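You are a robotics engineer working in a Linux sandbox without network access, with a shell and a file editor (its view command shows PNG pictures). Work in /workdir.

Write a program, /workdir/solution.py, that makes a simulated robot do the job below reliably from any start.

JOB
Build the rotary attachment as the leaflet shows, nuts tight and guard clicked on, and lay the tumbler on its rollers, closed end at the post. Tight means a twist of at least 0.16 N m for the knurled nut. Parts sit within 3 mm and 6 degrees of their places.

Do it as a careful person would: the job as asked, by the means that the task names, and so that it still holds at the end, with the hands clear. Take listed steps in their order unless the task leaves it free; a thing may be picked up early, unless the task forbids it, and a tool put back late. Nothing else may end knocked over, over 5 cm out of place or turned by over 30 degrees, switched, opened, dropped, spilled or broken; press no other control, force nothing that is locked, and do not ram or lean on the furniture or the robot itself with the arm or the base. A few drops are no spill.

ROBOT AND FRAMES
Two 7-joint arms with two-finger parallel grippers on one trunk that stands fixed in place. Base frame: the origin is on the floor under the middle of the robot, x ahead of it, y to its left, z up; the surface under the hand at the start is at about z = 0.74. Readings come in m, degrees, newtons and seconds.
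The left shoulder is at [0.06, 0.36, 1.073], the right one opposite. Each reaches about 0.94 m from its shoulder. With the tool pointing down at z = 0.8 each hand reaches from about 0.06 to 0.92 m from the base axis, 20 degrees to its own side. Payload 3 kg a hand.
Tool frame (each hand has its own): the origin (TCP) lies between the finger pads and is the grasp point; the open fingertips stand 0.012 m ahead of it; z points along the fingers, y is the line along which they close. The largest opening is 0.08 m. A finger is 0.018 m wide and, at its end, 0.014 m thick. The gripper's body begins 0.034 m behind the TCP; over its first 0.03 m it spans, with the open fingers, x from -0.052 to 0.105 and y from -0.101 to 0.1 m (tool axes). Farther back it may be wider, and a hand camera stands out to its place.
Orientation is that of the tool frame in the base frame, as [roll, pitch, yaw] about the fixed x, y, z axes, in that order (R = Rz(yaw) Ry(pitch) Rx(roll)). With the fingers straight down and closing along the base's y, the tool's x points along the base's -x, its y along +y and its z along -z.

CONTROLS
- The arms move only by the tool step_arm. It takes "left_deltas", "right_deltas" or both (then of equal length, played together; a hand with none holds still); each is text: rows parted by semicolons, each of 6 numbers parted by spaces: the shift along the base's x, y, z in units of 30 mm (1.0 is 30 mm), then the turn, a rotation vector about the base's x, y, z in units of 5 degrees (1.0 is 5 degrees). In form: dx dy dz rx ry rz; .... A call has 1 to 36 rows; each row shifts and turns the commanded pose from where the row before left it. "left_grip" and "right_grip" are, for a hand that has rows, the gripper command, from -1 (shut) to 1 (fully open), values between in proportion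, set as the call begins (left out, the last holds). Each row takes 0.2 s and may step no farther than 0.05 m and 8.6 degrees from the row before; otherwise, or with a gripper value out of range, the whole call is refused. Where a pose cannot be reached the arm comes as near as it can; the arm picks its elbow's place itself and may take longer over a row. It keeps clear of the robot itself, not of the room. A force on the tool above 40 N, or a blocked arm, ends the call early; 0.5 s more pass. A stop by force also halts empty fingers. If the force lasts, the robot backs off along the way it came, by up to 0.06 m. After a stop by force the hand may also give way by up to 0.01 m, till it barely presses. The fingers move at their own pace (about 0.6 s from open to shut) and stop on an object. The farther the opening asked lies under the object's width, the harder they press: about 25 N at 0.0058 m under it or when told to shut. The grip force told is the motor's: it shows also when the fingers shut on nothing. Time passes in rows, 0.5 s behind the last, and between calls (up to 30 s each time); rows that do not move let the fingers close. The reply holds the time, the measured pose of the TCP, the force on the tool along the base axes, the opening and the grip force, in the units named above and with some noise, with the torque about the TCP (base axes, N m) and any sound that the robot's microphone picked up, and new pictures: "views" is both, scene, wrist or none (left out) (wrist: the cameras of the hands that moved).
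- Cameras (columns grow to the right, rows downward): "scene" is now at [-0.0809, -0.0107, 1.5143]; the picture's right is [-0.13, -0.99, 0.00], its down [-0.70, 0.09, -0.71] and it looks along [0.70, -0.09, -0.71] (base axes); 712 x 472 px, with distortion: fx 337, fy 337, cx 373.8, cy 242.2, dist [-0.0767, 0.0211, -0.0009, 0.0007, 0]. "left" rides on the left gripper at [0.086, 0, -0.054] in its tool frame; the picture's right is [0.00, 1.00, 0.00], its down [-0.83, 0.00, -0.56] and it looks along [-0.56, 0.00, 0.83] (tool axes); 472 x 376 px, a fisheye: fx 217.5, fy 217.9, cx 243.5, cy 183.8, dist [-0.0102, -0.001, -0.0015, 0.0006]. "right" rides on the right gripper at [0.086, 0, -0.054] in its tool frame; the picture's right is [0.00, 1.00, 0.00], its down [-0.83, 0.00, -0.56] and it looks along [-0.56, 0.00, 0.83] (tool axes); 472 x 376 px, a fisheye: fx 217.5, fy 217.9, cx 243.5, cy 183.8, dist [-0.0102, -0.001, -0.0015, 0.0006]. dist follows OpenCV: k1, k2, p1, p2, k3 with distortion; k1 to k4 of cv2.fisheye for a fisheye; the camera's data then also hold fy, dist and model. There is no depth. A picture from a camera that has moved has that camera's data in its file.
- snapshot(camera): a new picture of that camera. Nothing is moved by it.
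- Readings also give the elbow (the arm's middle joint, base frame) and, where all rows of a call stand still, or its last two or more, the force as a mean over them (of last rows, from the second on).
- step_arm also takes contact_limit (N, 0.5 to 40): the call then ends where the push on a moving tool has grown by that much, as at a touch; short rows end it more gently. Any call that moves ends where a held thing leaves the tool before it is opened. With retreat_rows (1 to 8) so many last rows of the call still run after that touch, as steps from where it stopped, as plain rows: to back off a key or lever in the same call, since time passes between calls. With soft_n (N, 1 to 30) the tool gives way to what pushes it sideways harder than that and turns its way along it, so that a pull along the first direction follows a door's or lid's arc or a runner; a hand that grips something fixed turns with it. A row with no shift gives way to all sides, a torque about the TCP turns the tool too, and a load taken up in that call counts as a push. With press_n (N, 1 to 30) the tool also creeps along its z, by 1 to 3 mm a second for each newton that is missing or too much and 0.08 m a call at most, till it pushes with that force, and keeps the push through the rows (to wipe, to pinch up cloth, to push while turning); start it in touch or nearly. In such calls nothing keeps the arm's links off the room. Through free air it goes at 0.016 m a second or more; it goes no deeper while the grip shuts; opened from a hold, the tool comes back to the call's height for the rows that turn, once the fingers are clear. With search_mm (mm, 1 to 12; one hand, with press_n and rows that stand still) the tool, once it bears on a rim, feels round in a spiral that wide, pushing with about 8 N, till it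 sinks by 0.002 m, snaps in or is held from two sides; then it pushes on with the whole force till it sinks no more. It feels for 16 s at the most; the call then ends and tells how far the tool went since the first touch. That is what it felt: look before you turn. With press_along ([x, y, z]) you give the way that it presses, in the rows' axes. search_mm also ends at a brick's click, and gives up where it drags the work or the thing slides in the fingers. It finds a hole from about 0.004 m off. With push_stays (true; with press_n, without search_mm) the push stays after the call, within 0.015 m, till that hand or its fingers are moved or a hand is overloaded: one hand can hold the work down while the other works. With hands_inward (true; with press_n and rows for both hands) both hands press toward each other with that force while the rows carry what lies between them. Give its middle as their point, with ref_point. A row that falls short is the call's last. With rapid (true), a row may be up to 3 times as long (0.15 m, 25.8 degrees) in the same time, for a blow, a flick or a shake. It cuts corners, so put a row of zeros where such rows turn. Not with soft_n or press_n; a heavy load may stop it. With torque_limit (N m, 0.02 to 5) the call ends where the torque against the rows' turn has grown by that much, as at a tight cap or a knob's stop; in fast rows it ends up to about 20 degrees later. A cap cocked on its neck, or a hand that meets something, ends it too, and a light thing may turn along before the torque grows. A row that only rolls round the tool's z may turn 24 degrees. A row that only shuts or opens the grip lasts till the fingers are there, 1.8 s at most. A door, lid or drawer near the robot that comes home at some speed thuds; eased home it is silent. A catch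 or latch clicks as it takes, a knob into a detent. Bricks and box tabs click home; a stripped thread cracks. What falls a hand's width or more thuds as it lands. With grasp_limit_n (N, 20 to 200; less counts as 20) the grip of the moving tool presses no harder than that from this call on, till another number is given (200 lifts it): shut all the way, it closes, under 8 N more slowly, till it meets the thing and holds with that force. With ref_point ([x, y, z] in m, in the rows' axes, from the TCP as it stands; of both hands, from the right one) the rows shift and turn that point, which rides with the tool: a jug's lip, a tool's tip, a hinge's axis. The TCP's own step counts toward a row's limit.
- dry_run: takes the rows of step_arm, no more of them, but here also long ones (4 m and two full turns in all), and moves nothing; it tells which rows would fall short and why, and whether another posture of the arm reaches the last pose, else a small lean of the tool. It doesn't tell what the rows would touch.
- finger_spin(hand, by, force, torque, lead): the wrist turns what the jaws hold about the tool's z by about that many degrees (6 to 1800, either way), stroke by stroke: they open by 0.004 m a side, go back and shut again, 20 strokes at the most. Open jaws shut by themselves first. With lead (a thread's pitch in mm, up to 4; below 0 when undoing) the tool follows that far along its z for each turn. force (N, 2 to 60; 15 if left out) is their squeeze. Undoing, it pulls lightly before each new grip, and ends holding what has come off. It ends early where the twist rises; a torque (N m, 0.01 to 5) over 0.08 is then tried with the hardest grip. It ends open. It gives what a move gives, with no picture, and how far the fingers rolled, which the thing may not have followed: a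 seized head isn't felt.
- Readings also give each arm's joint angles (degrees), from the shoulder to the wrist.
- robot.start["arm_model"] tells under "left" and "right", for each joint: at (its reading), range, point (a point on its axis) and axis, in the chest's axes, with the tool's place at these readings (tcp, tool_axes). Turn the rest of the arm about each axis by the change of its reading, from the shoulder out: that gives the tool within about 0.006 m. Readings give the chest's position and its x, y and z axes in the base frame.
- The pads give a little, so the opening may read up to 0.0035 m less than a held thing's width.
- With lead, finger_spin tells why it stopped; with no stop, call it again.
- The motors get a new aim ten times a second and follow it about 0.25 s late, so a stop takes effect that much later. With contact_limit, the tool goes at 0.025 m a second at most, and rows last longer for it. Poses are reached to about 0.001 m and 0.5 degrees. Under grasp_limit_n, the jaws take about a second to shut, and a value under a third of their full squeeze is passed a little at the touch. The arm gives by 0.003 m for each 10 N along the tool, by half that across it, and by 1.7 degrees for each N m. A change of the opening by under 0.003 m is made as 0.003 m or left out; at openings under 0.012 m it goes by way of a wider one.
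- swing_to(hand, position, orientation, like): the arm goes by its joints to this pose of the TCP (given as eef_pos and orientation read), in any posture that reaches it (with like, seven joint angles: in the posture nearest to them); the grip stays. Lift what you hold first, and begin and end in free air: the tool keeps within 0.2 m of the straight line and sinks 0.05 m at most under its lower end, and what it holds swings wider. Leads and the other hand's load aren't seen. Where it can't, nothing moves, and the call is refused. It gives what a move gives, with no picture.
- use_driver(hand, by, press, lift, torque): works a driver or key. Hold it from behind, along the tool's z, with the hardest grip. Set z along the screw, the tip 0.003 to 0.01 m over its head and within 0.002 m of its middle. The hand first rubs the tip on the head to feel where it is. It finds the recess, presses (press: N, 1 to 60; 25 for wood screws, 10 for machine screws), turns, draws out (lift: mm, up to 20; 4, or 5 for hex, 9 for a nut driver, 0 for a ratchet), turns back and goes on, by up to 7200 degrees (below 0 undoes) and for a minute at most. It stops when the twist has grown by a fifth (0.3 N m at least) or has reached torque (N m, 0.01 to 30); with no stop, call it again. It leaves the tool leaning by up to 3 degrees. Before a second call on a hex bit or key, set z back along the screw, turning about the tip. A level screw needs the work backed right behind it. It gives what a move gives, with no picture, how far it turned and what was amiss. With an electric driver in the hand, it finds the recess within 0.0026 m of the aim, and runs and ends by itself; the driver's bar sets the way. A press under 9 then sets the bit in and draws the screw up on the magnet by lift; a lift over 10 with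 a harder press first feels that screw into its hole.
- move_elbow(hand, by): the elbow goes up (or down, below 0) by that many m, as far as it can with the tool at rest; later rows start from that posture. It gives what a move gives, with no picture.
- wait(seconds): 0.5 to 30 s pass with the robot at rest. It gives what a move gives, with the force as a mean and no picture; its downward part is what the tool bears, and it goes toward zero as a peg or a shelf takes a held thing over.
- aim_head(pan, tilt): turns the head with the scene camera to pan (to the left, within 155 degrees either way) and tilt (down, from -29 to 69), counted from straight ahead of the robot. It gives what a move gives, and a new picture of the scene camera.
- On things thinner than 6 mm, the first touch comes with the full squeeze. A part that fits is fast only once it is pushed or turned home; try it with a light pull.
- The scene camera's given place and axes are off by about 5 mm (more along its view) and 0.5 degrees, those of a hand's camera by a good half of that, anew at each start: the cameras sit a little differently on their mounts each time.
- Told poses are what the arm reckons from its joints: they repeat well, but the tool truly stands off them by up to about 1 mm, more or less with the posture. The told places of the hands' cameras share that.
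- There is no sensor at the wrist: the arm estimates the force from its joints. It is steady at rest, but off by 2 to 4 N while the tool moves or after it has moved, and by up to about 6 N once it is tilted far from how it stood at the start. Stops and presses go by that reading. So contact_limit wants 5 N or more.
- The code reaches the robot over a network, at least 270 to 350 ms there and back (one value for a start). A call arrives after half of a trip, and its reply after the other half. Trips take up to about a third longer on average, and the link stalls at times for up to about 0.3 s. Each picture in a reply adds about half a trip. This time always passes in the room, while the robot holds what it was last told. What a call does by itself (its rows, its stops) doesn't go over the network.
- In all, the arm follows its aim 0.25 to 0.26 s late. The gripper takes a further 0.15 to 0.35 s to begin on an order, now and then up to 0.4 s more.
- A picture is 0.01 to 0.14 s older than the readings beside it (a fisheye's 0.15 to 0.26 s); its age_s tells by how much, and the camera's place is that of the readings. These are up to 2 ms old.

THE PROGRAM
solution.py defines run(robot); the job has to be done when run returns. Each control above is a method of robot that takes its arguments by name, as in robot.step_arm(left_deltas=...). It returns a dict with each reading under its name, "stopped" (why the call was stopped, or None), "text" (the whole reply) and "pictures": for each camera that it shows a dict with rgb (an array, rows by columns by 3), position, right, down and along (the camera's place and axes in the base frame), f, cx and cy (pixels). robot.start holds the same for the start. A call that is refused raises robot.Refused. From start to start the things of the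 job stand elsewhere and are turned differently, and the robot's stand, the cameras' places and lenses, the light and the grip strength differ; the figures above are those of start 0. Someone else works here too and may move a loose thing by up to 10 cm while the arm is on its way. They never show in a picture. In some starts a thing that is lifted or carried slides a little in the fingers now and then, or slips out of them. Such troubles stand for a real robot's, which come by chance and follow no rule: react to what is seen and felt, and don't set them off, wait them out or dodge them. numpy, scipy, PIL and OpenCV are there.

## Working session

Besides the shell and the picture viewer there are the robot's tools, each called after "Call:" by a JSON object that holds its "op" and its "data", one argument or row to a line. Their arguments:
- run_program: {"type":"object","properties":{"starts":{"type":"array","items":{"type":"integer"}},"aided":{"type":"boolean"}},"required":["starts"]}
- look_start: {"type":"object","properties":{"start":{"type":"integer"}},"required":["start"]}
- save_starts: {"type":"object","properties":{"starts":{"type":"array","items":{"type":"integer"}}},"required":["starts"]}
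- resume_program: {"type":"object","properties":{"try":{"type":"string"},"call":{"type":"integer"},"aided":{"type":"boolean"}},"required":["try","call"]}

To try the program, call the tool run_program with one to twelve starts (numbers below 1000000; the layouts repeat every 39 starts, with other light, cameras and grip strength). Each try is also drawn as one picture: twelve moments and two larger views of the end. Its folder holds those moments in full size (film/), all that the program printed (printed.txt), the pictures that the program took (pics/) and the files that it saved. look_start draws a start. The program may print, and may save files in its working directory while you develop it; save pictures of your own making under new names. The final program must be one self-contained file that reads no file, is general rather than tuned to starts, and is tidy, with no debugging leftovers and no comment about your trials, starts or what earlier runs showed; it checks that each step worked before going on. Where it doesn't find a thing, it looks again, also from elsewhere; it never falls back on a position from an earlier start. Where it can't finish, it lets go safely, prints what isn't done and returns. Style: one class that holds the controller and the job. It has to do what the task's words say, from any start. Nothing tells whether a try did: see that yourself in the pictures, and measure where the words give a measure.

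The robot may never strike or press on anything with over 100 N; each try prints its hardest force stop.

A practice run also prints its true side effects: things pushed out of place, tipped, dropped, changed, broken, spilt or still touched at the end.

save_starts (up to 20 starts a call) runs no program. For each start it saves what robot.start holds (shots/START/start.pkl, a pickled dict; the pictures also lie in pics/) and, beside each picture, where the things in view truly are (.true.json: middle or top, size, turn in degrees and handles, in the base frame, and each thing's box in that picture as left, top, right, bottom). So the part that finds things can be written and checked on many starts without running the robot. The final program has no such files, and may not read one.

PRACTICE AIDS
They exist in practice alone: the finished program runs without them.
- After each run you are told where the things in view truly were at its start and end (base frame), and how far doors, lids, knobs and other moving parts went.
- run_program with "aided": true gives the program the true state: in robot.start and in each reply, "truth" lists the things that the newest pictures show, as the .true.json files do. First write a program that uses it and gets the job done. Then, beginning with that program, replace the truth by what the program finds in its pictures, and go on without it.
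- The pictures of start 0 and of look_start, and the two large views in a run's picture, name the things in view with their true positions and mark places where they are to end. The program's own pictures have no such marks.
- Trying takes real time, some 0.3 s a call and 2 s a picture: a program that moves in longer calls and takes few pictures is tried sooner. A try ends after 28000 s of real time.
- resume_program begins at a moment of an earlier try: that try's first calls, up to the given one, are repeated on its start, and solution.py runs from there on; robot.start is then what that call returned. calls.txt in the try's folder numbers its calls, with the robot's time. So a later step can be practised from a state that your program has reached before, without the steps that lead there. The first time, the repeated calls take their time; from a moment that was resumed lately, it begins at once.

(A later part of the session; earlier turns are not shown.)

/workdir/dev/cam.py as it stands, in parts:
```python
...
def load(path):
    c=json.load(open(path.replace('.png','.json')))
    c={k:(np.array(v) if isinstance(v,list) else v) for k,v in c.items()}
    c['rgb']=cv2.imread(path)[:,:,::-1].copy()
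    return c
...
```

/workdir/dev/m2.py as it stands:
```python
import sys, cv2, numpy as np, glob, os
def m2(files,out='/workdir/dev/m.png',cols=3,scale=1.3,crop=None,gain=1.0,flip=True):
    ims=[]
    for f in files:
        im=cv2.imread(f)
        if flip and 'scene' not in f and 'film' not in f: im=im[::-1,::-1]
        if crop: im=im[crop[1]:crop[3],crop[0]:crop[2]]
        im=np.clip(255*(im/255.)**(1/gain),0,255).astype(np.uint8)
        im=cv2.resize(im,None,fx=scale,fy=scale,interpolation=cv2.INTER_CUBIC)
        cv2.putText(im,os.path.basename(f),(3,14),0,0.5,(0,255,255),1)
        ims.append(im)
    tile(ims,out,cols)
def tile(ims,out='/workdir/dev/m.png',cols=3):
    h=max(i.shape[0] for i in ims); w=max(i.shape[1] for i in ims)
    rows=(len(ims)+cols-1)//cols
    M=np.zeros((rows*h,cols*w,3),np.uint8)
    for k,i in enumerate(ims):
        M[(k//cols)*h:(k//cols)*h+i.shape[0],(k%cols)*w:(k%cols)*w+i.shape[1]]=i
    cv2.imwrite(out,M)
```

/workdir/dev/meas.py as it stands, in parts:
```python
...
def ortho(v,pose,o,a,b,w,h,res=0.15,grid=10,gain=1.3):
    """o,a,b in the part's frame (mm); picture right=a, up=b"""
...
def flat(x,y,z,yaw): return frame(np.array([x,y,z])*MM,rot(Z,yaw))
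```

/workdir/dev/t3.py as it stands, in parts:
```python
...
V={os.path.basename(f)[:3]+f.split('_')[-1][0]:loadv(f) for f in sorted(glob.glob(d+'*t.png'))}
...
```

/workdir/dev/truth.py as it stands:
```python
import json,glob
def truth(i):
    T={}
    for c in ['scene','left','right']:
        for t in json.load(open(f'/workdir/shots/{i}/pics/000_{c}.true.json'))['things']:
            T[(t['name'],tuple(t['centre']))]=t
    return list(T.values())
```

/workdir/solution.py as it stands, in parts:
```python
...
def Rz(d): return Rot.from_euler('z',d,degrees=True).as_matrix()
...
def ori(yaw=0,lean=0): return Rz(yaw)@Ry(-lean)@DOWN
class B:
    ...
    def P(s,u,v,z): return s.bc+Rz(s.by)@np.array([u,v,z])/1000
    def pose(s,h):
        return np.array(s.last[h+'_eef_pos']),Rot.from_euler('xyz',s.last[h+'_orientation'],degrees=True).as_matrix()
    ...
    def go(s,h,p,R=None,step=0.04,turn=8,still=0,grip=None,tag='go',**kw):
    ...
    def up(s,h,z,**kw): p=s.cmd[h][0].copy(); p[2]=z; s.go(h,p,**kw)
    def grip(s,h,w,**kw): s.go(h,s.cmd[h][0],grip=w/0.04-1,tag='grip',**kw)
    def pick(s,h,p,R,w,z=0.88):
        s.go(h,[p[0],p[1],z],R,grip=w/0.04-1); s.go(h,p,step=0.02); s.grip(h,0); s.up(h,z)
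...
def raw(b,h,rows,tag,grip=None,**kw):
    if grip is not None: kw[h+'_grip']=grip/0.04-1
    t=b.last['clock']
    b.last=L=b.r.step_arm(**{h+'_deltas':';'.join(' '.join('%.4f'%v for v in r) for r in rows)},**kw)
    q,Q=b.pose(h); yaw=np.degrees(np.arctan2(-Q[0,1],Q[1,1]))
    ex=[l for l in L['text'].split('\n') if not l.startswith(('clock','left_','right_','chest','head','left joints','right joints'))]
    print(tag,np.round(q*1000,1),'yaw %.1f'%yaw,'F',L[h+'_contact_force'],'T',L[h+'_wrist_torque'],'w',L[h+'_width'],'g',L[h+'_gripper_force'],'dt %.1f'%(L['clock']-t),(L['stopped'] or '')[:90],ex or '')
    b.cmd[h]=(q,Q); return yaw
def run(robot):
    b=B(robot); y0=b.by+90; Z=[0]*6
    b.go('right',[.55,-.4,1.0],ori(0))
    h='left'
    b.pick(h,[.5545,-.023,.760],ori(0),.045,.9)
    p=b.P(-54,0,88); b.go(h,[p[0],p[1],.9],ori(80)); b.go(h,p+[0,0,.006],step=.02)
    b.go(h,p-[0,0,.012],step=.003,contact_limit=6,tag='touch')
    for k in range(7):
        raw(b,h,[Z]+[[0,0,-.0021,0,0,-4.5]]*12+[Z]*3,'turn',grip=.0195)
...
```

```bash
cd /workdir && grep -E "^(turn|open|fine|shut|slow|more|l touch)" runs/011_start0/printed.txt | sed -e 's/ dt [0-9.]*//' | cut -c1-150; python - <<'EOF'
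import json,glob
for f in sorted(glob.glob('/workdir/runs/011_start0/*')): print(f)
EOF
```

```text
l touch [752.9  23.3 819.5] err [-0.  -0.1  3.5] F [1.3, -1.7, -0.1] w 0.0218 g 25.0 t 17.3 STOP stopped in row 7 (left hand): the force on the tool c
turn [752.4  23.4 818.8] yaw 170.8 F [-1.4, -1.1, 2.2] T [-0.13, -0.15, -0.04] w 0.0221 g 10.4  
open [752.5  23.3 818. ] yaw 169.8 F [0.4, -2.2, -0.4] T [0.1, -0.13, 0.01] w 0.031 g 0.0  
turn [752.7  23.2 817.4] yaw 170.0 F [0.1, -0.5, -0.3] T [-0.15, -0.16, -0.26] w 0.0221 g 10.0  
open [752.7  23.2 817.4] yaw 170.0 F [0.4, -0.7, -0.3] T [-0.14, -0.16, -0.24] w 0.031 g 0.2  
turn [752.8  23.2 815.9] yaw 169.9 F [0.9, -0.3, -0.4] T [-0.21, 0.06, -0.02] w 0.0221 g 10.6  
open [752.8  23.2 815.9] yaw 170.0 F [1.1, -0.4, -0.4] T [-0.21, 0.06, 0.01] w 0.031 g 0.1  
turn [752.   23.5 815.1] yaw 169.8 F [-0.2, -0.3, 3.3] T [-0.04, -0.21, -0.12] w 0.0221 g 9.8  
open [752.   23.3 814.3] yaw 169.8 F [0.4, -1.1, 0.3] T [0.1, -0.16, -0.08] w 0.031 g 0.0  
turn [752.8  23.2 814.3] yaw 169.7 F [0.9, 0.3, 1.4] T [0.0, 0.14, -0.05] w 0.0221 g 10.3  
open [752.6  23.6 813.4] yaw 169.7 F [-0.6, -0.6, 0.3] T [-0.02, -0.19, -0.13] w 0.031 g 0.1  
turn [752.4  23.3 812.5] yaw 169.7 F [-0.7, -1.2, 3.0] T [0.06, -0.15, -0.08] w 0.0221 g 10.4  
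open [752.5  23.4 811.7] yaw 169.7 F [0.0, -1.9, 0.6] T [0.07, -0.12, 0.03] w 0.031 g 0.0  
turn [752.4  23.5 811.5] yaw 169.7 F [0.3, 0.1, 0.3] T [-0.17, -0.21, -0.06] w 0.0221 g 9.6  
open [752.2  23.4 810.9] yaw 169.7 F [0.3, 0.1, 0.4] T [-0.2, -0.13, -0.09] w 0.031 g 0.1  
fine [752.3  23.5 811. ] yaw 57.4 F [0.3, -0.3, -0.1] T [0.06, 0.08, 0.03] w 0.0221 g 10.0  
fine [752.3  23.5 810.9] yaw 34.8 F [1.0, -0.6, -0.3] T [-0.08, 0.11, -0.07] w 0.0221 g 9.8  
fine [752.3  23.5 810.9] yaw 12.5 F [-0.6, 0.2, 0.8] T [-0.06, -0.2, -0.02] w 0.0221 g 10.4  
fine [752.3  23.5 810.8] yaw -10.0 F [-0.1, -1.5, -0.9] T [0.07, -0.07, -0.06] w 0.0221 g 9.9  
fine [752.3  23.5 810.8] yaw -32.7 F [0.0, 0.4, 1.2] T [-0.12, -0.09, -0.04] w 0.0221 g 9.9  
fine [752.3  23.5 810.7] yaw -54.9 F [-0.2, 0.0, 0.1] T [-0.09, 0.02, -0.23] w 0.0221 g 9.9  
fine [752.3  23.5 810.7] yaw -77.6 F [0.0, 0.4, 0.0] T [-0.13, -0.05, -0.18] w 0.0221 g 10.0  
fine [752.3  23.4 810.6] yaw -100.0 F [0.6, 0.2, 0.8] T [-0.12, 0.07, -0.19] w 0.0221 g 9.7  
fine [752.3  23.4 810.6] yaw -122.5 F [0.9, -1.0, 0.0] T [0.11, -0.08, 0.06] w 0.0221 g 9.9  
fine [752.3  23.4 810.6] yaw -145.1 F [-1.1, 0.0, 1.0] T [-0.07, -0.19, -0.1] w 0.0221 g 10.6  
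fine [752.2  23.4 810.7] yaw -167.8 F [0.8, -1.2, -1.8] T [-0.14, 0.05, 0.22] w 0.0221 g 10.0  
fine [752.7  23.4 811.5] yaw 170.0 F [0.6, -1.0, 0.4] T [-0.04, -0.01, 0.1] w 0.0224 g 12.2  
open [752.7  23.4 811. ] yaw 170.0 F [0.3, -0.7, 0.6] T [-0.05, 0.11, -0.07] w 0.0314 g 0.1  
shut [752.4  23.9 811.1] yaw 57.3 F [-0.1, -0.5, 1.4] T [0.1, -0.13, 0.0] w 0.0221 g 10.8  
slow [752.3  23.9 811. ] yaw 52.6 F [0.0, 0.9, 0.2] T [-0.26, -0.03, 0.12] w 0.0221 g 9.8  
slow [752.4  23.9 811. ] yaw 47.5 F [0.8, -0.6, -0.1] T [-0.06, 0.02, 0.12] w 0.0224 g 10.4  
slow [752.1  23.6 811. ] yaw 42.5 F [0.0, 0.6, 0.0] T [-0.01, -0.24, -0.14] w 0.0224 g 12.4  
slow [752.3  23.8 811. ] yaw 37.6 F [1.1, 0.2, -0.4] T [-0.04, -0.05, -0.03] w 0.0224 g 13.0  
slow [752.5  23.9 811. ] yaw 32.6 F [1.4, 0.0, 0.1] T [0.13, 0.02, 0.06] w 0.0224 g 12.6  
slow [751.9  23.6 811. ] yaw 27.4 F [0.0, -0.2, 0.7] T [0.0, 0.18, 0.08] w 0.0224 g 11.8  
open [752.5  23.5 810.8] yaw 27.4 F [0.9, -1.6, -0.6] T [0.15, -0.04, -0.12] w 0.0314 g 0.1  
shut [752.3  23.9 810.8] yaw 27.3 F [1.1, -1.5, -0.3] T [0.14, -0.05, -0.13] w 0.0224 g 15.0  
slow [752.2  23.9 810.8] yaw 22.6 F [-0.7, -1.1, -0.3] T [-0.02, -0.13, -0.05] w 0.0221 g 14.2  
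slow [752.3  23.9 810.8] yaw 17.8 F [-0.1, -0.2, -0.1] T [-0.05, -0.06, 0.03] w 0.0221 g 14.7  
slow [752.5  23.9 810.8] yaw 12.8 F [0.9, -0.8, 0.9] T [0.08, 0.11, -0.03] w 0.0221 g 14.6  
slow [752.5  23.8 810.8] yaw 7.7 F [-0.1, -0.8, 1.9] T [0.08, 0.02, 0.15] w 0.0224 g 15.4  
slow [752.3  23.8 810.9] yaw 2.5 F [0.7, -1.4, 0.2] T [0.06, 0.02, 0.09] w 0.0224 g 15.3  
slow [752.6  23.7 810.9] yaw -2.2 F [0.8, -0.6, 2.1] T [-0.02, -0.03, 0.12] w 0.0224 g 15.7  
open [752.6  23.7 810.9] yaw -2.7 F [0.7, 0.2, 1.6] T [-0.02, 0.06, 0.03] w 0.0304 g 0.0  
shut [752.6  23.7 810.9] yaw -2.7 F [0.7, 0.1, 1.6] T [-0.02, 0.06, 0.03] w 0.0224 g 25.0  
slow [752.5  23.7 810.9] yaw -7.4 F [-0.1, -1.2, 0.7] T [0.06, -0.11, 0.1] w 0.0221 g 23.6  
slow [752.6  23.6 810.9] yaw -12.4 F [1.1, 0.7, 1.4] T [-0.39, 0.12, 0.08] w 0.0221 g 23.4  
slow [752.4  23.6 810.9] yaw -17.1 F [-0.8, -1.4, 1.1] T [-0.05, -0.18, 0.12] w 0.0218 g 23.0  
slow [752.5  23.5 810.9] yaw -22.3 F [1.1, -2.3, 0.3] T [0.01, -0.17, 0.21] w 0.0221 g 24.0  
slow [752.5  23.5 810.9] yaw -27.1 F [-1.3, -1.3, 0.4] T [0.0, -0.35, 0.14] w 0.0224 g 24.5  
slow [752.5  23.4 810.9] yaw -32.5 F [0.3, 0.0, 0.0] T [-0.26, -0.08, -0.03] w 0.0224 g 24.5  
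open [752.4  23.4 810.9] yaw -32.5 F [0.2, -0.2, -0.1] T [-0.26, -0.07, -0.18] w 0.0314 g 0.0  
shut [752.4  23.4 810.9] yaw -32.5 F [0.4, -0.1, 0.0] T [-0.26, -0.06, -0.17] w 0.0224 g 25.2  
slow [752.5  23.4 810.9] yaw -37.6 F [0.6, -1.7, 0.4] T [0.09, -0.14, 0.01] w 0.0221 g 25.2  
slow [752.4  23.3 810.9] yaw -42.4 F [0.4, -1.6, 2.2] T [0.06, -0.2, -0.25] w 0.0218 g 24.6  
slow [752.5  23.1 810.9] yaw -47.0 F [1.0, -2.1, 0.0] T [-0.06, -0.14, 0.06] w 0.0218 g 24.4  
slow [752.3  23.3 810.9] yaw -52.0 F [-0.5, -0.3, 0.5] T [-0.13, -0.19, 0.04] w 0.0221 g 24.5  
slow [752.3  23.2 810.9] yaw -57.3 F [1.4, 0.3, 0.0] T [-0.2, -0.01, 0.04] w 0.0224 g 25.8  
slow [752.3  23.1 811. ] yaw -62.4 F [0.6, -0.7, -0.4] T [-0.12, -0.07, -0.1] w 0.0224 g 24.5  
open [752.4  23.5 810.8] yaw -62.4 F [1.0, -0.4, -0.5] T [-0.13, -0.11, -0.3] w 0.0314 g 0.1  
shut [752.2  23.5 810.8] yaw -62.4 F [-0.1, -0.2, -0.3] T [-0.15, -0.12, -0.25] w 0.0224 g 25.0  
more [752.2  23.  810.8] yaw -77.2 F [-0.6, -3.2, 0.4] T [-0.06, -0.17, 0.12] w 0.0218 g 24.3  
more [752.3  24.1 810.6] yaw -92.5 F [0.6, 0.5, 0.3] T [-0.33, 0.06, -0.02] w 0.0224 g 25.2  
more [752.2  23.  810.7] yaw -107.3 F [-0.2, -1.3, 2.3] T [0.14, 0.05, 0.17] w 0.0218 g 25.2  
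more [752.3  23.7 810.9] yaw -122.5 F [0.4, -0.9, 1.4] T [-0.02, -0.02, -0.1] w 0.0224 g 25.4  
more [752.7  24.1 811. ] yaw -137.2 F [1.9, 0.0, 0.5] T [0.03, -0.28, 0.24] w 0.0218 g 25.2  
more [751.9  23.4 810.9] yaw -152.6 F [-2.0, -1.4, 1.1] T [-0.02, 0.04, -0.09] w 0.0224 g 25.8  
open [751.9  23.4 810.9] yaw -152.6 F [0.6, -1.2, 0.4] T [-0.02, 0.02, -0.21] w 0.0353 g 0.0  
/workdir/runs/011_start0/calls.txt
/workdir/runs/011_start0/film
/workdir/runs/011_start0/film.png
/workdir/runs/011_start0/pics
/workdir/runs/011_start0/printed.txt
/workdir/runs/011_start0/solution.py
```

```bash
cd /workdir && grep -n "" runs/011_start0/printed.txt | sed -n '84,90p' | cut -c1-100; sed -n '84,90p' runs/011_start0/calls.txt; python - <<'EOF'
s=open('/workdir/solution.py').read()
i=s.index('def run(robot):')
s=s[:i]+'''
def nutyaw(b):
    T=b.r.snapshot(camera='left')['truth']; T=T['things'] if isinstance(T,dict) else T
    print('   NUT',[(t['name'][-4:],t['centre'],t['yaw']) for t in T if (t['name']=='knurled nut' and t['centre'][2]>.79) or t['name'] in('rotary base','gear guard')])
def run(robot):
    b=B(robot); y0=b.by+90; Z=[0]*6; h='left'
    raw(b,h,[[0,0,0,0,0,4.5]]*10,'back',grip=.031); nutyaw(b)
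    for a in (3,6,9,12,9,9,9,9):
        raw(b,h,[Z]*2,'shut',grip=0)
        raw(b,h,[[0,0,0,0,0,-a/10]]*2,'turn%d'%a)
        raw(b,h,[Z]*3,'hold')
        raw(b,h,[Z]*3,'open',grip=.031)
    nutyaw(b)
    raw(b,h,[Z]*2,'shut',grip=0,grasp_limit_n=60)
    raw(b,h,[[0,0,0,0,0,-1]]*6,'turn',grasp_limit_n=200)
    raw(b,h,[Z]*3,'open',grip=.031); nutyaw(b)
    for t in (0.2,0.4):
        b.last=robot.finger_spin(hand=h,by=180,force=25,torque=t,lead=1)
        print([l for l in b.last['text'].split('\\n') if not l.startswith(('right_','chest','head'))],[k for k in b.last if not k.startswith(('left','right'))]); nutyaw(b)
    b.cmd[h]=b.pose(h)
    b.up(h,.95,grip=0)
    g=np.array([.6338,-.1962,.801])+Rz(31.4)@np.array([0,.030,0])
    b.go(h,[.6,.1,.95],ori(-60))
    b.go(h,[g[0],g[1],.95],ori(31.4-90)); b.pick(h,[g[0],g[1],.795],ori(31.4-90),.04,.95)
    T=b.r.snapshot(camera='scene')['truth']; T=T['things'] if isinstance(T,dict) else T
    c=[t for t in T if t['name']=='rotary base'][0]; b.bc=np.array(c['centre'][:2]+[.74]); print(c)
    p=b.P(-80,-30,69); b.go(h,[p[0],p[1],.95],ori(y0)); b.go(h,p+[0,0,.018],step=.03,still=1,views='wrist')
    for k in range(3): raw(b,h,[[0,0,-.0667,0,0,0]]*3+[Z]*2,'gdown')
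    b.grip(h,.03); b.up(h,.85,views='wrist',still=1); nutyaw(b); b.grip(h,0); b.go(h,b.P(-80,0,83),ori(y0))
    for k in range(8): raw(b,h,[[0,0,-.055,0,0,0]]+[Z]*2,'gpress')
    b.up(h,.9,views='wrist',grip=1); nutyaw(b)
    b.grip(h,0); b.go(h,b.P(-80,0,83),ori(y0))
    raw(b,h,[Z]*15,'press',press_n=30)
    b.up(h,.9,views='wrist',grip=1); nutyaw(b)
'''
open('/workdir/solution.py','w').write(s)
EOF
```

```text
84:l go [752.   23.7 949.3] err [ 0.1  0.3 -0.7] F [-0.2, -0.3, 0.8] w 0.0353 g 0.1 t 197.7  
85:l go [599.9 100.5 950. ] err [-0.1  0.5  0. ] F [1.0, 0.2, 0.7] w 0.0353 g 0.0 t 201.1  
86:l go [ 618.5 -169.7  949.6] err [ 0.3  0.9 -0.4] F [1.7, -1.4, 0.5] w 0.0353 g 0.0 t 204.1  
87:l go [ 618.2 -170.9  950.3] err [ 0.  -0.3  0.3] F [0.8, -2.0, 0.6] w 0.0403 g 0.0 t 206.4  
88:l go [ 618.6 -170.8  795.7] err [ 0.4 -0.2  0.7] F [0.0, -0.1, 0.9] w 0.0403 g 0.0 t 208.8  
89:l grip [ 618.3 -170.6  794.7] err [ 0.1 -0.  -0.3] F [0.5, 0.1, 0.2] w 0.0182 g 25.0 t 210.5  
90:l go [ 617.9 -170.4  950. ] err [-0.3  0.2  0. ] F [-0.2, -1.4, 0.4] w 0.0178 g 25.0 t 212.3  
84 197.7 s step_arm
85 201.1 s step_arm
86 204.1 s step_arm
87 206.4 s step_arm
88 208.8 s step_arm
89 210.5 s step_arm
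90 212.3 s step_arm
```

Call:
{"op": "resume_program", "data": {
  "try": "011_start0",
  "call": 83,
  "aided": true
}}

```text
start 0: the program ran to its end; ended at 335 s after 76 calls; force stops 0; side effects: none; picture: runs/012_start0/film.png
truly, at the start (base frame, m): rotary base middle [0.756, -0.031, 0.776], turned -86.0 degrees; bearing block middle [0.753, 0.145, 0.757], turned 77.0 degrees; bearing block middle [0.656, 0.171, 0.757], turned 151.0 degrees; bearing block middle [0.66, 0.276, 0.757], turned -53.0 degrees; bearing block middle [0.843, 0.292, 0.757], turned -27.0 degrees; stepper motor middle [0.76, 0.247, 0.763], turned -71.0 degrees; drive roller middle [0.682, -0.301, 0.763], turned -90.0 degrees; drive roller middle [0.682, -0.359, 0.763], turned -90.0 degrees; keeper bar middle [0.595, 0.1, 0.758], turned -90.0 degrees; keeper bar middle [0.592, 0.036, 0.758], turned -92.0 degrees; stop post middle [0.595, -0.11, 0.793], turned 0.0 degrees; steel tumbler middle [0.739, -0.234, 0.796], turned -13.0 degrees; knurled nut middle [0.554, -0.023, 0.752], turned -52.0 degrees; knurled nut middle [0.532, -0.092, 0.751], turned -94.0 degrees; gear guard middle [0.633, -0.196, 0.767], turned 31.0 degrees; gripper finger middle [0.595, 0.36, 0.764], turned 8.0 degrees
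truly, at the end (base frame, m): rotary base middle [0.755, -0.059, 0.776], turned -87.0 degrees; bearing block middle [0.753, 0.145, 0.757], turned 77.0 degrees; bearing block middle [0.656, 0.171, 0.757], turned 151.0 degrees; bearing block middle [0.66, 0.276, 0.757], turned -53.0 degrees; bearing block middle [0.843, 0.292, 0.757], turned -27.0 degrees; stepper motor middle [0.76, 0.247, 0.763], turned -71.0 degrees; drive roller middle [0.682, -0.301, 0.763], turned -90.0 degrees; drive roller middle [0.682, -0.359, 0.763], turned -90.0 degrees; keeper bar middle [0.595, 0.1, 0.758], turned -90.0 degrees; keeper bar middle [0.592, 0.036, 0.758], turned -92.0 degrees; stop post middle [0.595, -0.11, 0.793], turned 0.0 degrees; steel tumbler middle [0.739, -0.234, 0.796], turned -13.0 degrees; knurled nut middle [0.752, -0.005, 0.806], turned 29.0 degrees; knurled nut middle [0.532, -0.092, 0.751], turned -94.0 degrees; gear guard middle [0.749, 0.05, 0.763], turned -86.0 degrees; leaflet middle [0.942, -0.045, 0.873], turned -91.0 degrees
foot_top_z': [0.74, 0.813]}
l go [720.9  47.4 951. ] err [-0.  -1.5  1. ] F [0.7, -0.2, 1.2] w 0.0182 g 25.1 t 296.5  
l go [720.9  47.8 827.2] err [-0.  -1.1  0.2] F [2.1, -0.4, 0.2] w 0.0182 g 24.8 t 298.5  
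gdown [720.9  47.7 821.6] yaw 3.4 F [1.3, -0.4, 0.5] T [0.02, 0.01, -0.03] w 0.0182 g 25.1 dt 2.1  
gdown [721.2  47.5 820. ] yaw 3.4 F [-1.8, 0.5, 8.8] T [-0.04, 0.14, 0.04] w 0.0182 g 25.3 dt 1.9  
gdown [721.6  46.6 820. ] yaw 3.4 F [-3.3, 1.4, 18.3] T [0.04, 0.22, 0.02] w 0.0182 g 25.2 dt 1.8  
l grip [721.6  46.7 819.9] err [ 0.   0.1 -0.1] F [1.8, 0.0, 0.4] w 0.03 g 0.1 t 306.2  
l go [720.8  48.2 839.2] err [ -0.8   1.6 -10.8] F [0.2, -0.3, 1.0] w 0.03 g 0.0 t 307.5  
   NUT [('base', [0.756, -0.029, 0.776], -88.0), (' nut', [0.754, 0.024, 0.806], 28.0), ('uard', [0.752, 0.068, 0.783], 92.0)]
l grip [720.8  48.1 839.2] err [ 0.  -0.1  0. ] F [0.2, -0.4, 1.0] w 0.0 g 19.4 t 309.7  
l go [751.9  49.5 823.4] err [ 1.  -1.3  0.4] F [-0.3, -1.2, 0.7] w 0.0 g 19.1 t 311.5  
gpress [751.8  49.7 822.4] yaw 3.9 F [0.2, -1.3, 1.3] T [-0.21, -0.09, 0.13] w 0.0 g 19.2 dt 1.5  
gpress [751.7  49.6 820.5] yaw 3.9 F [0.2, 0.3, 1.2] T [-0.24, 0.06, 0.19] w 0.0 g 19.1 dt 1.4  
gpress [752.1  50.6 819.1] yaw 3.9 F [0.4, -0.8, 1.2] T [-0.12, -0.01, 0.1] w 0.0 g 19.4 dt 1.5  
gpress [752.1  50.4 817.3] yaw 3.9 F [0.3, -0.4, 0.7] T [-0.06, 0.0, 0.09] w 0.0 g 20.0 dt 1.4  
gpress [751.9  50.5 816. ] yaw 3.9 F [0.8, -0.7, 0.6] T [0.06, -0.01, 0.1] w 0.0 g 19.3 dt 1.5  
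gpress [752.   50.6 813.3] yaw 3.9 F [0.6, -0.2, 0.0] T [-0.04, -0.08, 0.03] w 0.0 g 19.3 dt 1.4  
gpress [752.2  50.6 812.8] yaw 3.9 F [0.2, 0.0, -0.2] T [-0.06, -0.12, 0.01] w 0.0 g 19.9 dt 1.5  
gpress [752.1  50.4 810.4] yaw 3.9 F [-0.3, -0.6, 1.5] T [0.08, -0.22, -0.06] w 0.0 g 19.7 dt 1.4  
l go [751.5  50.3 900.1] err [-0.6 -0.1  0.1] F [1.3, -0.5, -0.2] w 0.0799 g 0.0 t 324.6  
   NUT [('base', [0.756, -0.029, 0.776], -88.0), (' nut', [0.754, 0.024, 0.806], 28.0), ('uard', [0.752, 0.068, 0.783], 92.0)]
l grip [751.5  50.1 900.2] err [-0.6 -0.3  0.2] F [0.4, -0.4, 0.3] w 0.0 g 19.4 t 327.1  
l go [750.1  50.9 822.7] err [-0.8  0.1 -0.3] F [1.5, -1.3, 0.5] w 0.0 g 19.7 t 329.2  
press [755.   56.1 796.4] yaw 3.9 F [-7.4, 14.5, 28.9] T [-1.09, -0.35, -0.13] w 0.0 g 19.3 dt 3.8  
l go [750.7  51.2 881.8] err [ -4.3  -4.9 -18.2] F [1.4, -0.9, 1.1] w 0.0799 g 0.0 t 334.5  
   NUT [('base', [0.755, -0.059, 0.776], -87.0), (' nut', [0.752, -0.005, 0.806], 29.0), ('uard', [0.749, 0.05, 0.763], -86.0)]
```

```bash
cd /workdir && head -56 runs/012_start0/printed.txt | sed -e 's/ dt [0-9.]*//' | cut -c1-700
```

```text
back [752.   24.  811.2] yaw 72.9 F [1.1, -1.5, 1.2] T [0.02, 0.08, -0.02] w 0.0314 g 0.0  
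   NUT [('base', [0.755, -0.03, 0.776], -86.0), (' nut', [0.752, 0.024, 0.806], 29.0), ('uard', [0.633, -0.196, 0.767], 31.0)]
shut [751.8  24.1 811.2] yaw 72.4 F [0.7, -0.8, 1.4] T [0.01, -0.01, 0.02] w 0.0218 g 24.5  
turn3 [751.8  24.1 811.2] yaw 70.2 F [0.8, -1.8, 1.4] T [0.1, -0.1, 0.38] w 0.0221 g 25.3  
hold [751.8  24.1 811.2] yaw 69.9 F [0.2, -1.8, 1.5] T [0.13, -0.06, 0.29] w 0.0221 g 25.3  
open [751.8  24.1 811.3] yaw 69.4 F [-0.7, -1.4, 0.9] T [0.07, -0.18, 0.07] w 0.031 g 0.0  
shut [751.8  24.1 811.3] yaw 69.5 F [-0.4, -1.6, 0.9] T [0.09, -0.15, 0.1] w 0.0221 g 25.2  
turn6 [751.7  23.8 811.3] yaw 64.0 F [-0.4, 0.0, 1.2] T [-0.09, -0.08, 0.12] w 0.0224 g 25.3  
hold [751.7  23.8 811.3] yaw 63.8 F [0.1, -0.4, 1.3] T [-0.01, -0.02, 0.13] w 0.0224 g 25.0  
open [752.9  23.6 811.4] yaw 63.2 F [1.1, -0.7, 0.3] T [-0.01, 0.11, -0.04] w 0.0314 g 0.2  
shut [752.4  23.9 811.4] yaw 63.2 F [1.0, -0.9, 0.5] T [0.04, 0.05, -0.04] w 0.0224 g 24.8  
turn9 [752.4  24.  811.4] yaw 54.9 F [0.8, -1.0, 0.9] T [0.08, -0.15, -0.11] w 0.0224 g 25.4  
hold [752.4  24.  811.4] yaw 54.8 F [0.6, -1.0, 0.8] T [0.07, -0.16, -0.11] w 0.0224 g 24.8  
open [752.4  24.  811.3] yaw 54.3 F [0.6, -0.6, 0.9] T [0.1, -0.1, -0.2] w 0.0314 g 0.1  
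shut [752.4  24.  811.3] yaw 54.3 F [0.6, -0.6, 0.9] T [0.1, -0.1, -0.2] w 0.0224 g 24.9  
turn12 [752.5  24.  811.3] yaw 43.0 F [-1.6, 0.5, 1.9] T [0.02, -0.22, 0.18] w 0.0218 g 25.4  
hold [752.5  24.  811.3] yaw 42.8 F [0.4, 0.2, 1.0] T [0.15, -0.19, 0.07] w 0.0218 g 25.1  
open [752.4  23.5 811.1] yaw 42.3 F [-0.4, -0.6, 0.4] T [0.11, -0.02, -0.07] w 0.031 g 0.0  
shut [752.3  23.6 811.1] yaw 42.4 F [-1.1, -0.3, 0.6] T [0.13, -0.06, -0.04] w 0.0218 g 25.0  
turn9 [752.3  23.6 811.1] yaw 33.9 F [0.8, -0.2, 0.3] T [0.06, 0.0, 0.08] w 0.0224 g 25.5  
hold [752.3  23.6 811.1] yaw 33.9 F [0.5, -0.6, 0.3] T [0.06, -0.01, 0.12] w 0.0224 g 25.1  
open [752.3  23.6 811. ] yaw 33.4 F [1.0, -0.5, 0.3] T [0.09, -0.03, -0.08] w 0.0314 g 0.1  
shut [752.3  23.6 811.1] yaw 33.4 F [1.1, -0.5, 0.4] T [0.09, -0.03, -0.08] w 0.0224 g 25.4  
turn9 [752.3  23.7 811.1] yaw 24.9 F [0.8, -0.9, -0.3] T [0.18, -0.09, 0.08] w 0.0224 g 25.0  
hold [752.3  23.6 811.1] yaw 24.8 F [1.3, -0.1, -0.3] T [0.18, -0.1, 0.08] w 0.0224 g 25.2  
open [752.3  23.7 811. ] yaw 24.3 F [0.7, -1.1, 0.1] T [0.25, -0.09, -0.01] w 0.0314 g 0.0  
shut [752.3  23.7 811.1] yaw 24.3 F [0.8, -1.1, 0.3] T [0.25, -0.08, -0.01] w 0.0224 g 25.4  
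turn9 [752.1  23.6 811.1] yaw 15.5 F [0.6, 0.3, 1.1] T [0.1, 0.17, 0.07] w 0.0218 g 25.3  
hold [752.1  23.6 811.1] yaw 15.3 F [0.3, 1.4, 1.5] T [0.02, 0.14, -0.08] w 0.0218 g 24.9  
open [752.1  23.6 811. ] yaw 15.3 F [1.7, -0.3, 1.1] T [0.14, 0.18, -0.05] w 0.031 g 0.0  
shut [752.1  23.6 811.1] yaw 15.3 F [1.7, -0.3, 1.1] T [0.15, 0.18, -0.05] w 0.0218 g 25.1  
turn9 [752.1  23.7 811.1] yaw 6.9 F [0.4, 1.0, 2.3] T [0.14, 0.04, 0.16] w 0.0221 g 25.0  
hold [752.1  23.7 811.1] yaw 6.9 F [0.5, 0.7, 2.1] T [0.16, 0.04, 0.12] w 0.0221 g 24.9  
open [752.1  23.7 811.1] yaw 6.4 F [1.4, 0.2, 2.3] T [0.18, 0.06, -0.11] w 0.0314 g 0.1  
   NUT [('base', [0.755, -0.03, 0.776], -86.0), (' nut', [0.752, 0.023, 0.806], 29.0), ('uard', [0.633, -0.196, 0.767], 31.0)]
shut [752.1  23.7 811.1] yaw 6.4 F [1.3, 0.4, 2.3] T [0.19, 0.07, -0.11] w 0.0221 g 24.8  
turn [752.5  23.7 811.2] yaw -23.1 F [0.9, -2.0, 0.6] T [0.14, 0.08, 0.39] w 0.0221 g 25.1  
open [752.5  23.7 811.1] yaw -23.6 F [1.2, -1.1, 0.3] T [0.11, 0.15, 0.21] w 0.0314 g 0.0  
   NUT [('base', [0.755, -0.03, 0.776], -86.0), (' nut', [0.752, 0.023, 0.806], 29.0), ('uard', [0.633, -0.196, 0.767], 31.0)]
['clock: 267.1', 'left_eef_pos: [0.7526, 0.0236, 0.8113]', 'left_orientation: [180.0, 0.2, 154.0]', 'left_contact_force: [0.7, 0.0, 0.3]', 'left_mean force: [0.71, -0.06, 0.28]', 'left_wrist_torque: [-0.19, 0.15, -0.09]', 'left_width: 0.0353', 'left_gripper_force: 0.1', 'left_joint angles: [17.3, 61.0, 13.9, 63.0, -14.4, 57.4, 6.0]', 'left_elbow: [0.355, 0.2471, 1.1561]', 'fingers rolled: 0.0', 'strokes: 2', 'stopped: the twist at the wrist rose to the torque asked for'] ['stopped', 'text', 'clock', 'chest position', 'chest axes', 'head pan, tilt', 'fingers rolled', 'strokes', 'truth', 'pictures']
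   NUT [('base', [0.755, -0.03, 0.776], -86.0), (' nut', [0.752, 0.024, 0.806], 29.0), ('uard', [0.633, -0.196, 0.767], 31.0)]
['clock: 277.5', 'left_eef_pos: [0.7521, 0.0237, 0.812]', 'left_orientation: [-179.9, -0.3, -25.7]', 'left_contact_force: [1.1, -0.9, 2.3]', 'left_mean force: [0.95, 0.18, 1.47]', 'left_wrist_torque: [0.04, 0.11, -0.06]', 'left_width: 0.0353', 'left_gripper_force: 0.1', 'left_joint angles: [6.2, 65.3, 33.2, 62.2, -34.7, 61.1, -165.9]', 'left_elbow: [0.3691, 0.2812, 1.142]', 'fingers rolled: 180.0', 'strokes: 2'] ['stopped', 'text', 'clock', 'chest position', 'chest axes', 'head pan, tilt', 'fingers rolled', 'strokes', 'truth', 'pictures']
   NUT [('base', [0.756, -0.029, 0.776], -88.0), (' nut', [0.754, 0.024, 0.806], 28.0), ('uard', [0.633, -0.196, 0.767], 31.0)]
l go [752.7  24.  949.5] err [ 0.6  0.3 -0.5] F [1.4, 0.2, -1.2] w 0.0403 g 0.0 t 279.7  
l go [600.8  99.  950.2] err [ 0.8 -1.   0.2] F [1.7, -0.6, 0.2] w 0.0403 g 0.0 t 284.3  
l go [ 618.  -171.9  949.9] err [-0.2 -1.3 -0.1] F [0.4, -0.8, -0.1] w 0.0403 g 0.2 t 286.7  
l go [ 618.8 -170.8  950.3] err [ 0.6 -0.2  0.3] F [1.4, -0.1, 0.6] w 0.0403 g 0.0 t 287.7  
l go [ 618.6 -171.3  795.6] err [ 0.4 -0.7  0.6] F [0.0, 0.0, 1.5] w 0.0403 g 0.1 t 290.2  
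l grip [ 619.  -170.7  795.1] err [ 0.8 -0.1  0.1] F [0.2, -0.2, 1.3] w 0.0182 g 24.8 t 291.7  
l go [ 618.9 -170.7  950.2] err [ 0.7 -0.1  0.2] F [0.4, -0.1, -0.2] w 0.0182 g 24.6 t 293.4  
{'name': 'rotary base', 'centre': [0.756, -0.029, 0.776], 'size': [0.28, 0.12, 0.073], 'yaw': -88.0, 'tilt': 0, 'foot_top_z': [0.74, 0.813]}
l go [720.9  47.4 951. ] err [-0.  -1.5  1. ] F [0.7, -0.2, 1.2] w 0.0182 g 25.1 t 296.5  
l go [720.9  47.8 827.2] err [-0.  -1.1  0.2] F [2.1, -0.4, 0.2] w 0.0182 g 24.8 t 298.5  
gdown [720.9  47.7 821.6] yaw 3.4 F [1.3, -0.4, 0.5] T [0.02, 0.01, -0.03] w 0.0182 g 25.1  
gdown [721.2  47.5 820. ] yaw 3.4 F [-1.8, 0.5, 8.8] T [-0.04, 0.14, 0.04] w 0.0182 g 25.3  
gdown [721.6  46.6 820. ] yaw 3.4 F [-3.3, 1.4, 18.3] T [0.04, 0.22, 0.02] w 0.0182 g 25.2  
```

```bash
cd /workdir
python - <<'EOF'
import sys,json,glob; sys.path.insert(0,'/workdir/dev')
from truth import *
import collections
names=collections.Counter()
for i in range(39):
    T=truth(i)
    for t in T: names[t['name']]+=1
    L=[t for t in T if t['name']=='leaflet']
    if L: print(i,L[0])
print(names)
print(json.load(open('/workdir/shots/0/pics/000_scene.true.json')).keys())
print(glob.glob('/workdir/runs/012_start0/pics/*true*')[:3])
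EOF
cd dev && python -c "
from m2 import *
m2(['/workdir/shots/%d/pics/000_left.png'%i for i in range(0,39,2)],cols=5,scale=0.7)
"
```

```text
Counter({'bearing block': 156, 'drive roller': 78, 'keeper bar': 78, 'knurled nut': 78, 'rotary base': 39, 'stepper motor': 39, 'stop post': 39, 'steel tumbler': 39, 'gear guard': 39, 'gripper finger': 19, 'swab tube': 9, 'dropper bottle': 5, 'inspection torch': 4, 'lens brush': 2})
dict_keys(['time_s', 'things'])
[]
```

View /workdir/dev/m.png

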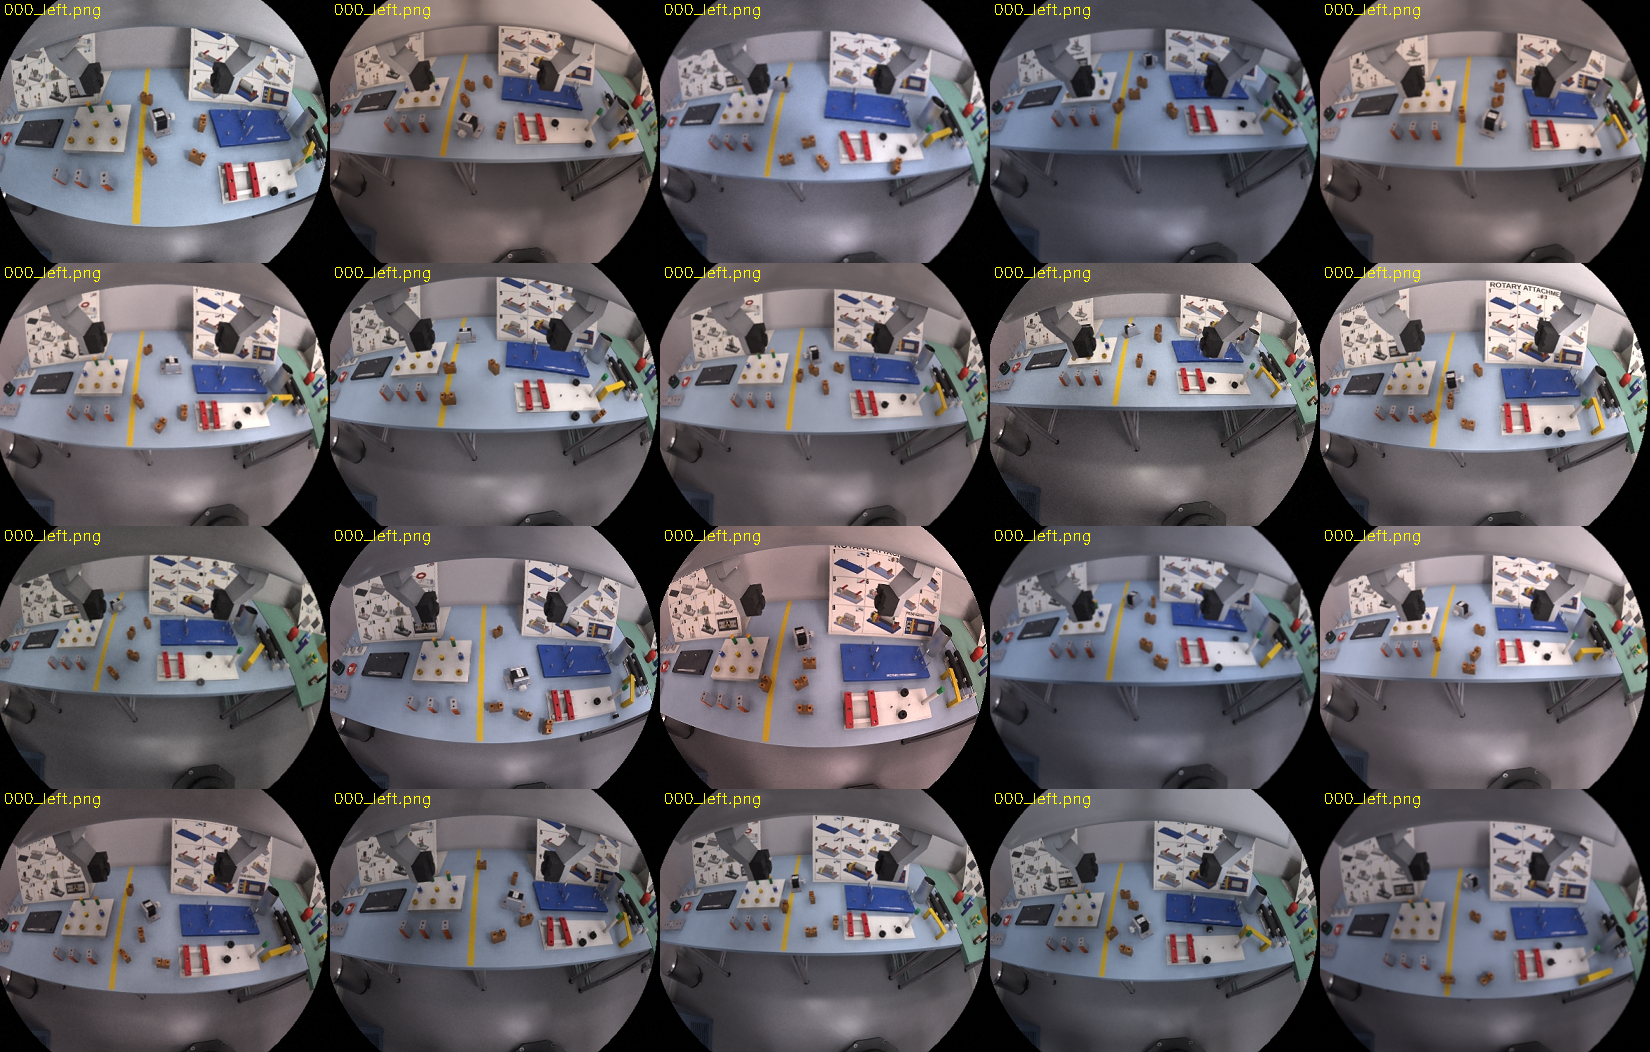

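```bash
cd /workdir/dev && cat > t4.py <<'EOF'
from t3 import *
T=flat(595,-5,740,0); C=flat(682,-330,740,0); Bs=flat(756.4,-30.5,740,-86.3)
ims=[ortho(V['036l'],T,(50,150,8),-Y,-X*-1,10,10,0.3,10)]
ims=[ortho(V['057r'],T,(-60,140,5),-Y,X,290,120,0.4,20),ortho(V['037l'],T,(-60,140,13),-Y,X,150,120,0.21,10),
     ortho(V['072r'],C,(-120,70,12),X,-Y,250,140,0.35,10),ortho(V['069r'],C,(-120,70,12),X,-Y,250,140,0.35,10)]
tile(ims,cols=2)
from m2 import m2
m2([d+k for k in '069_right.png 070_right.png 073_right.png 036_left.png 014_left.png 044_right.png'.split()],'m1.png',cols=3,scale=1.3)
EOF
python t4.py
```

```text
(no output)
```

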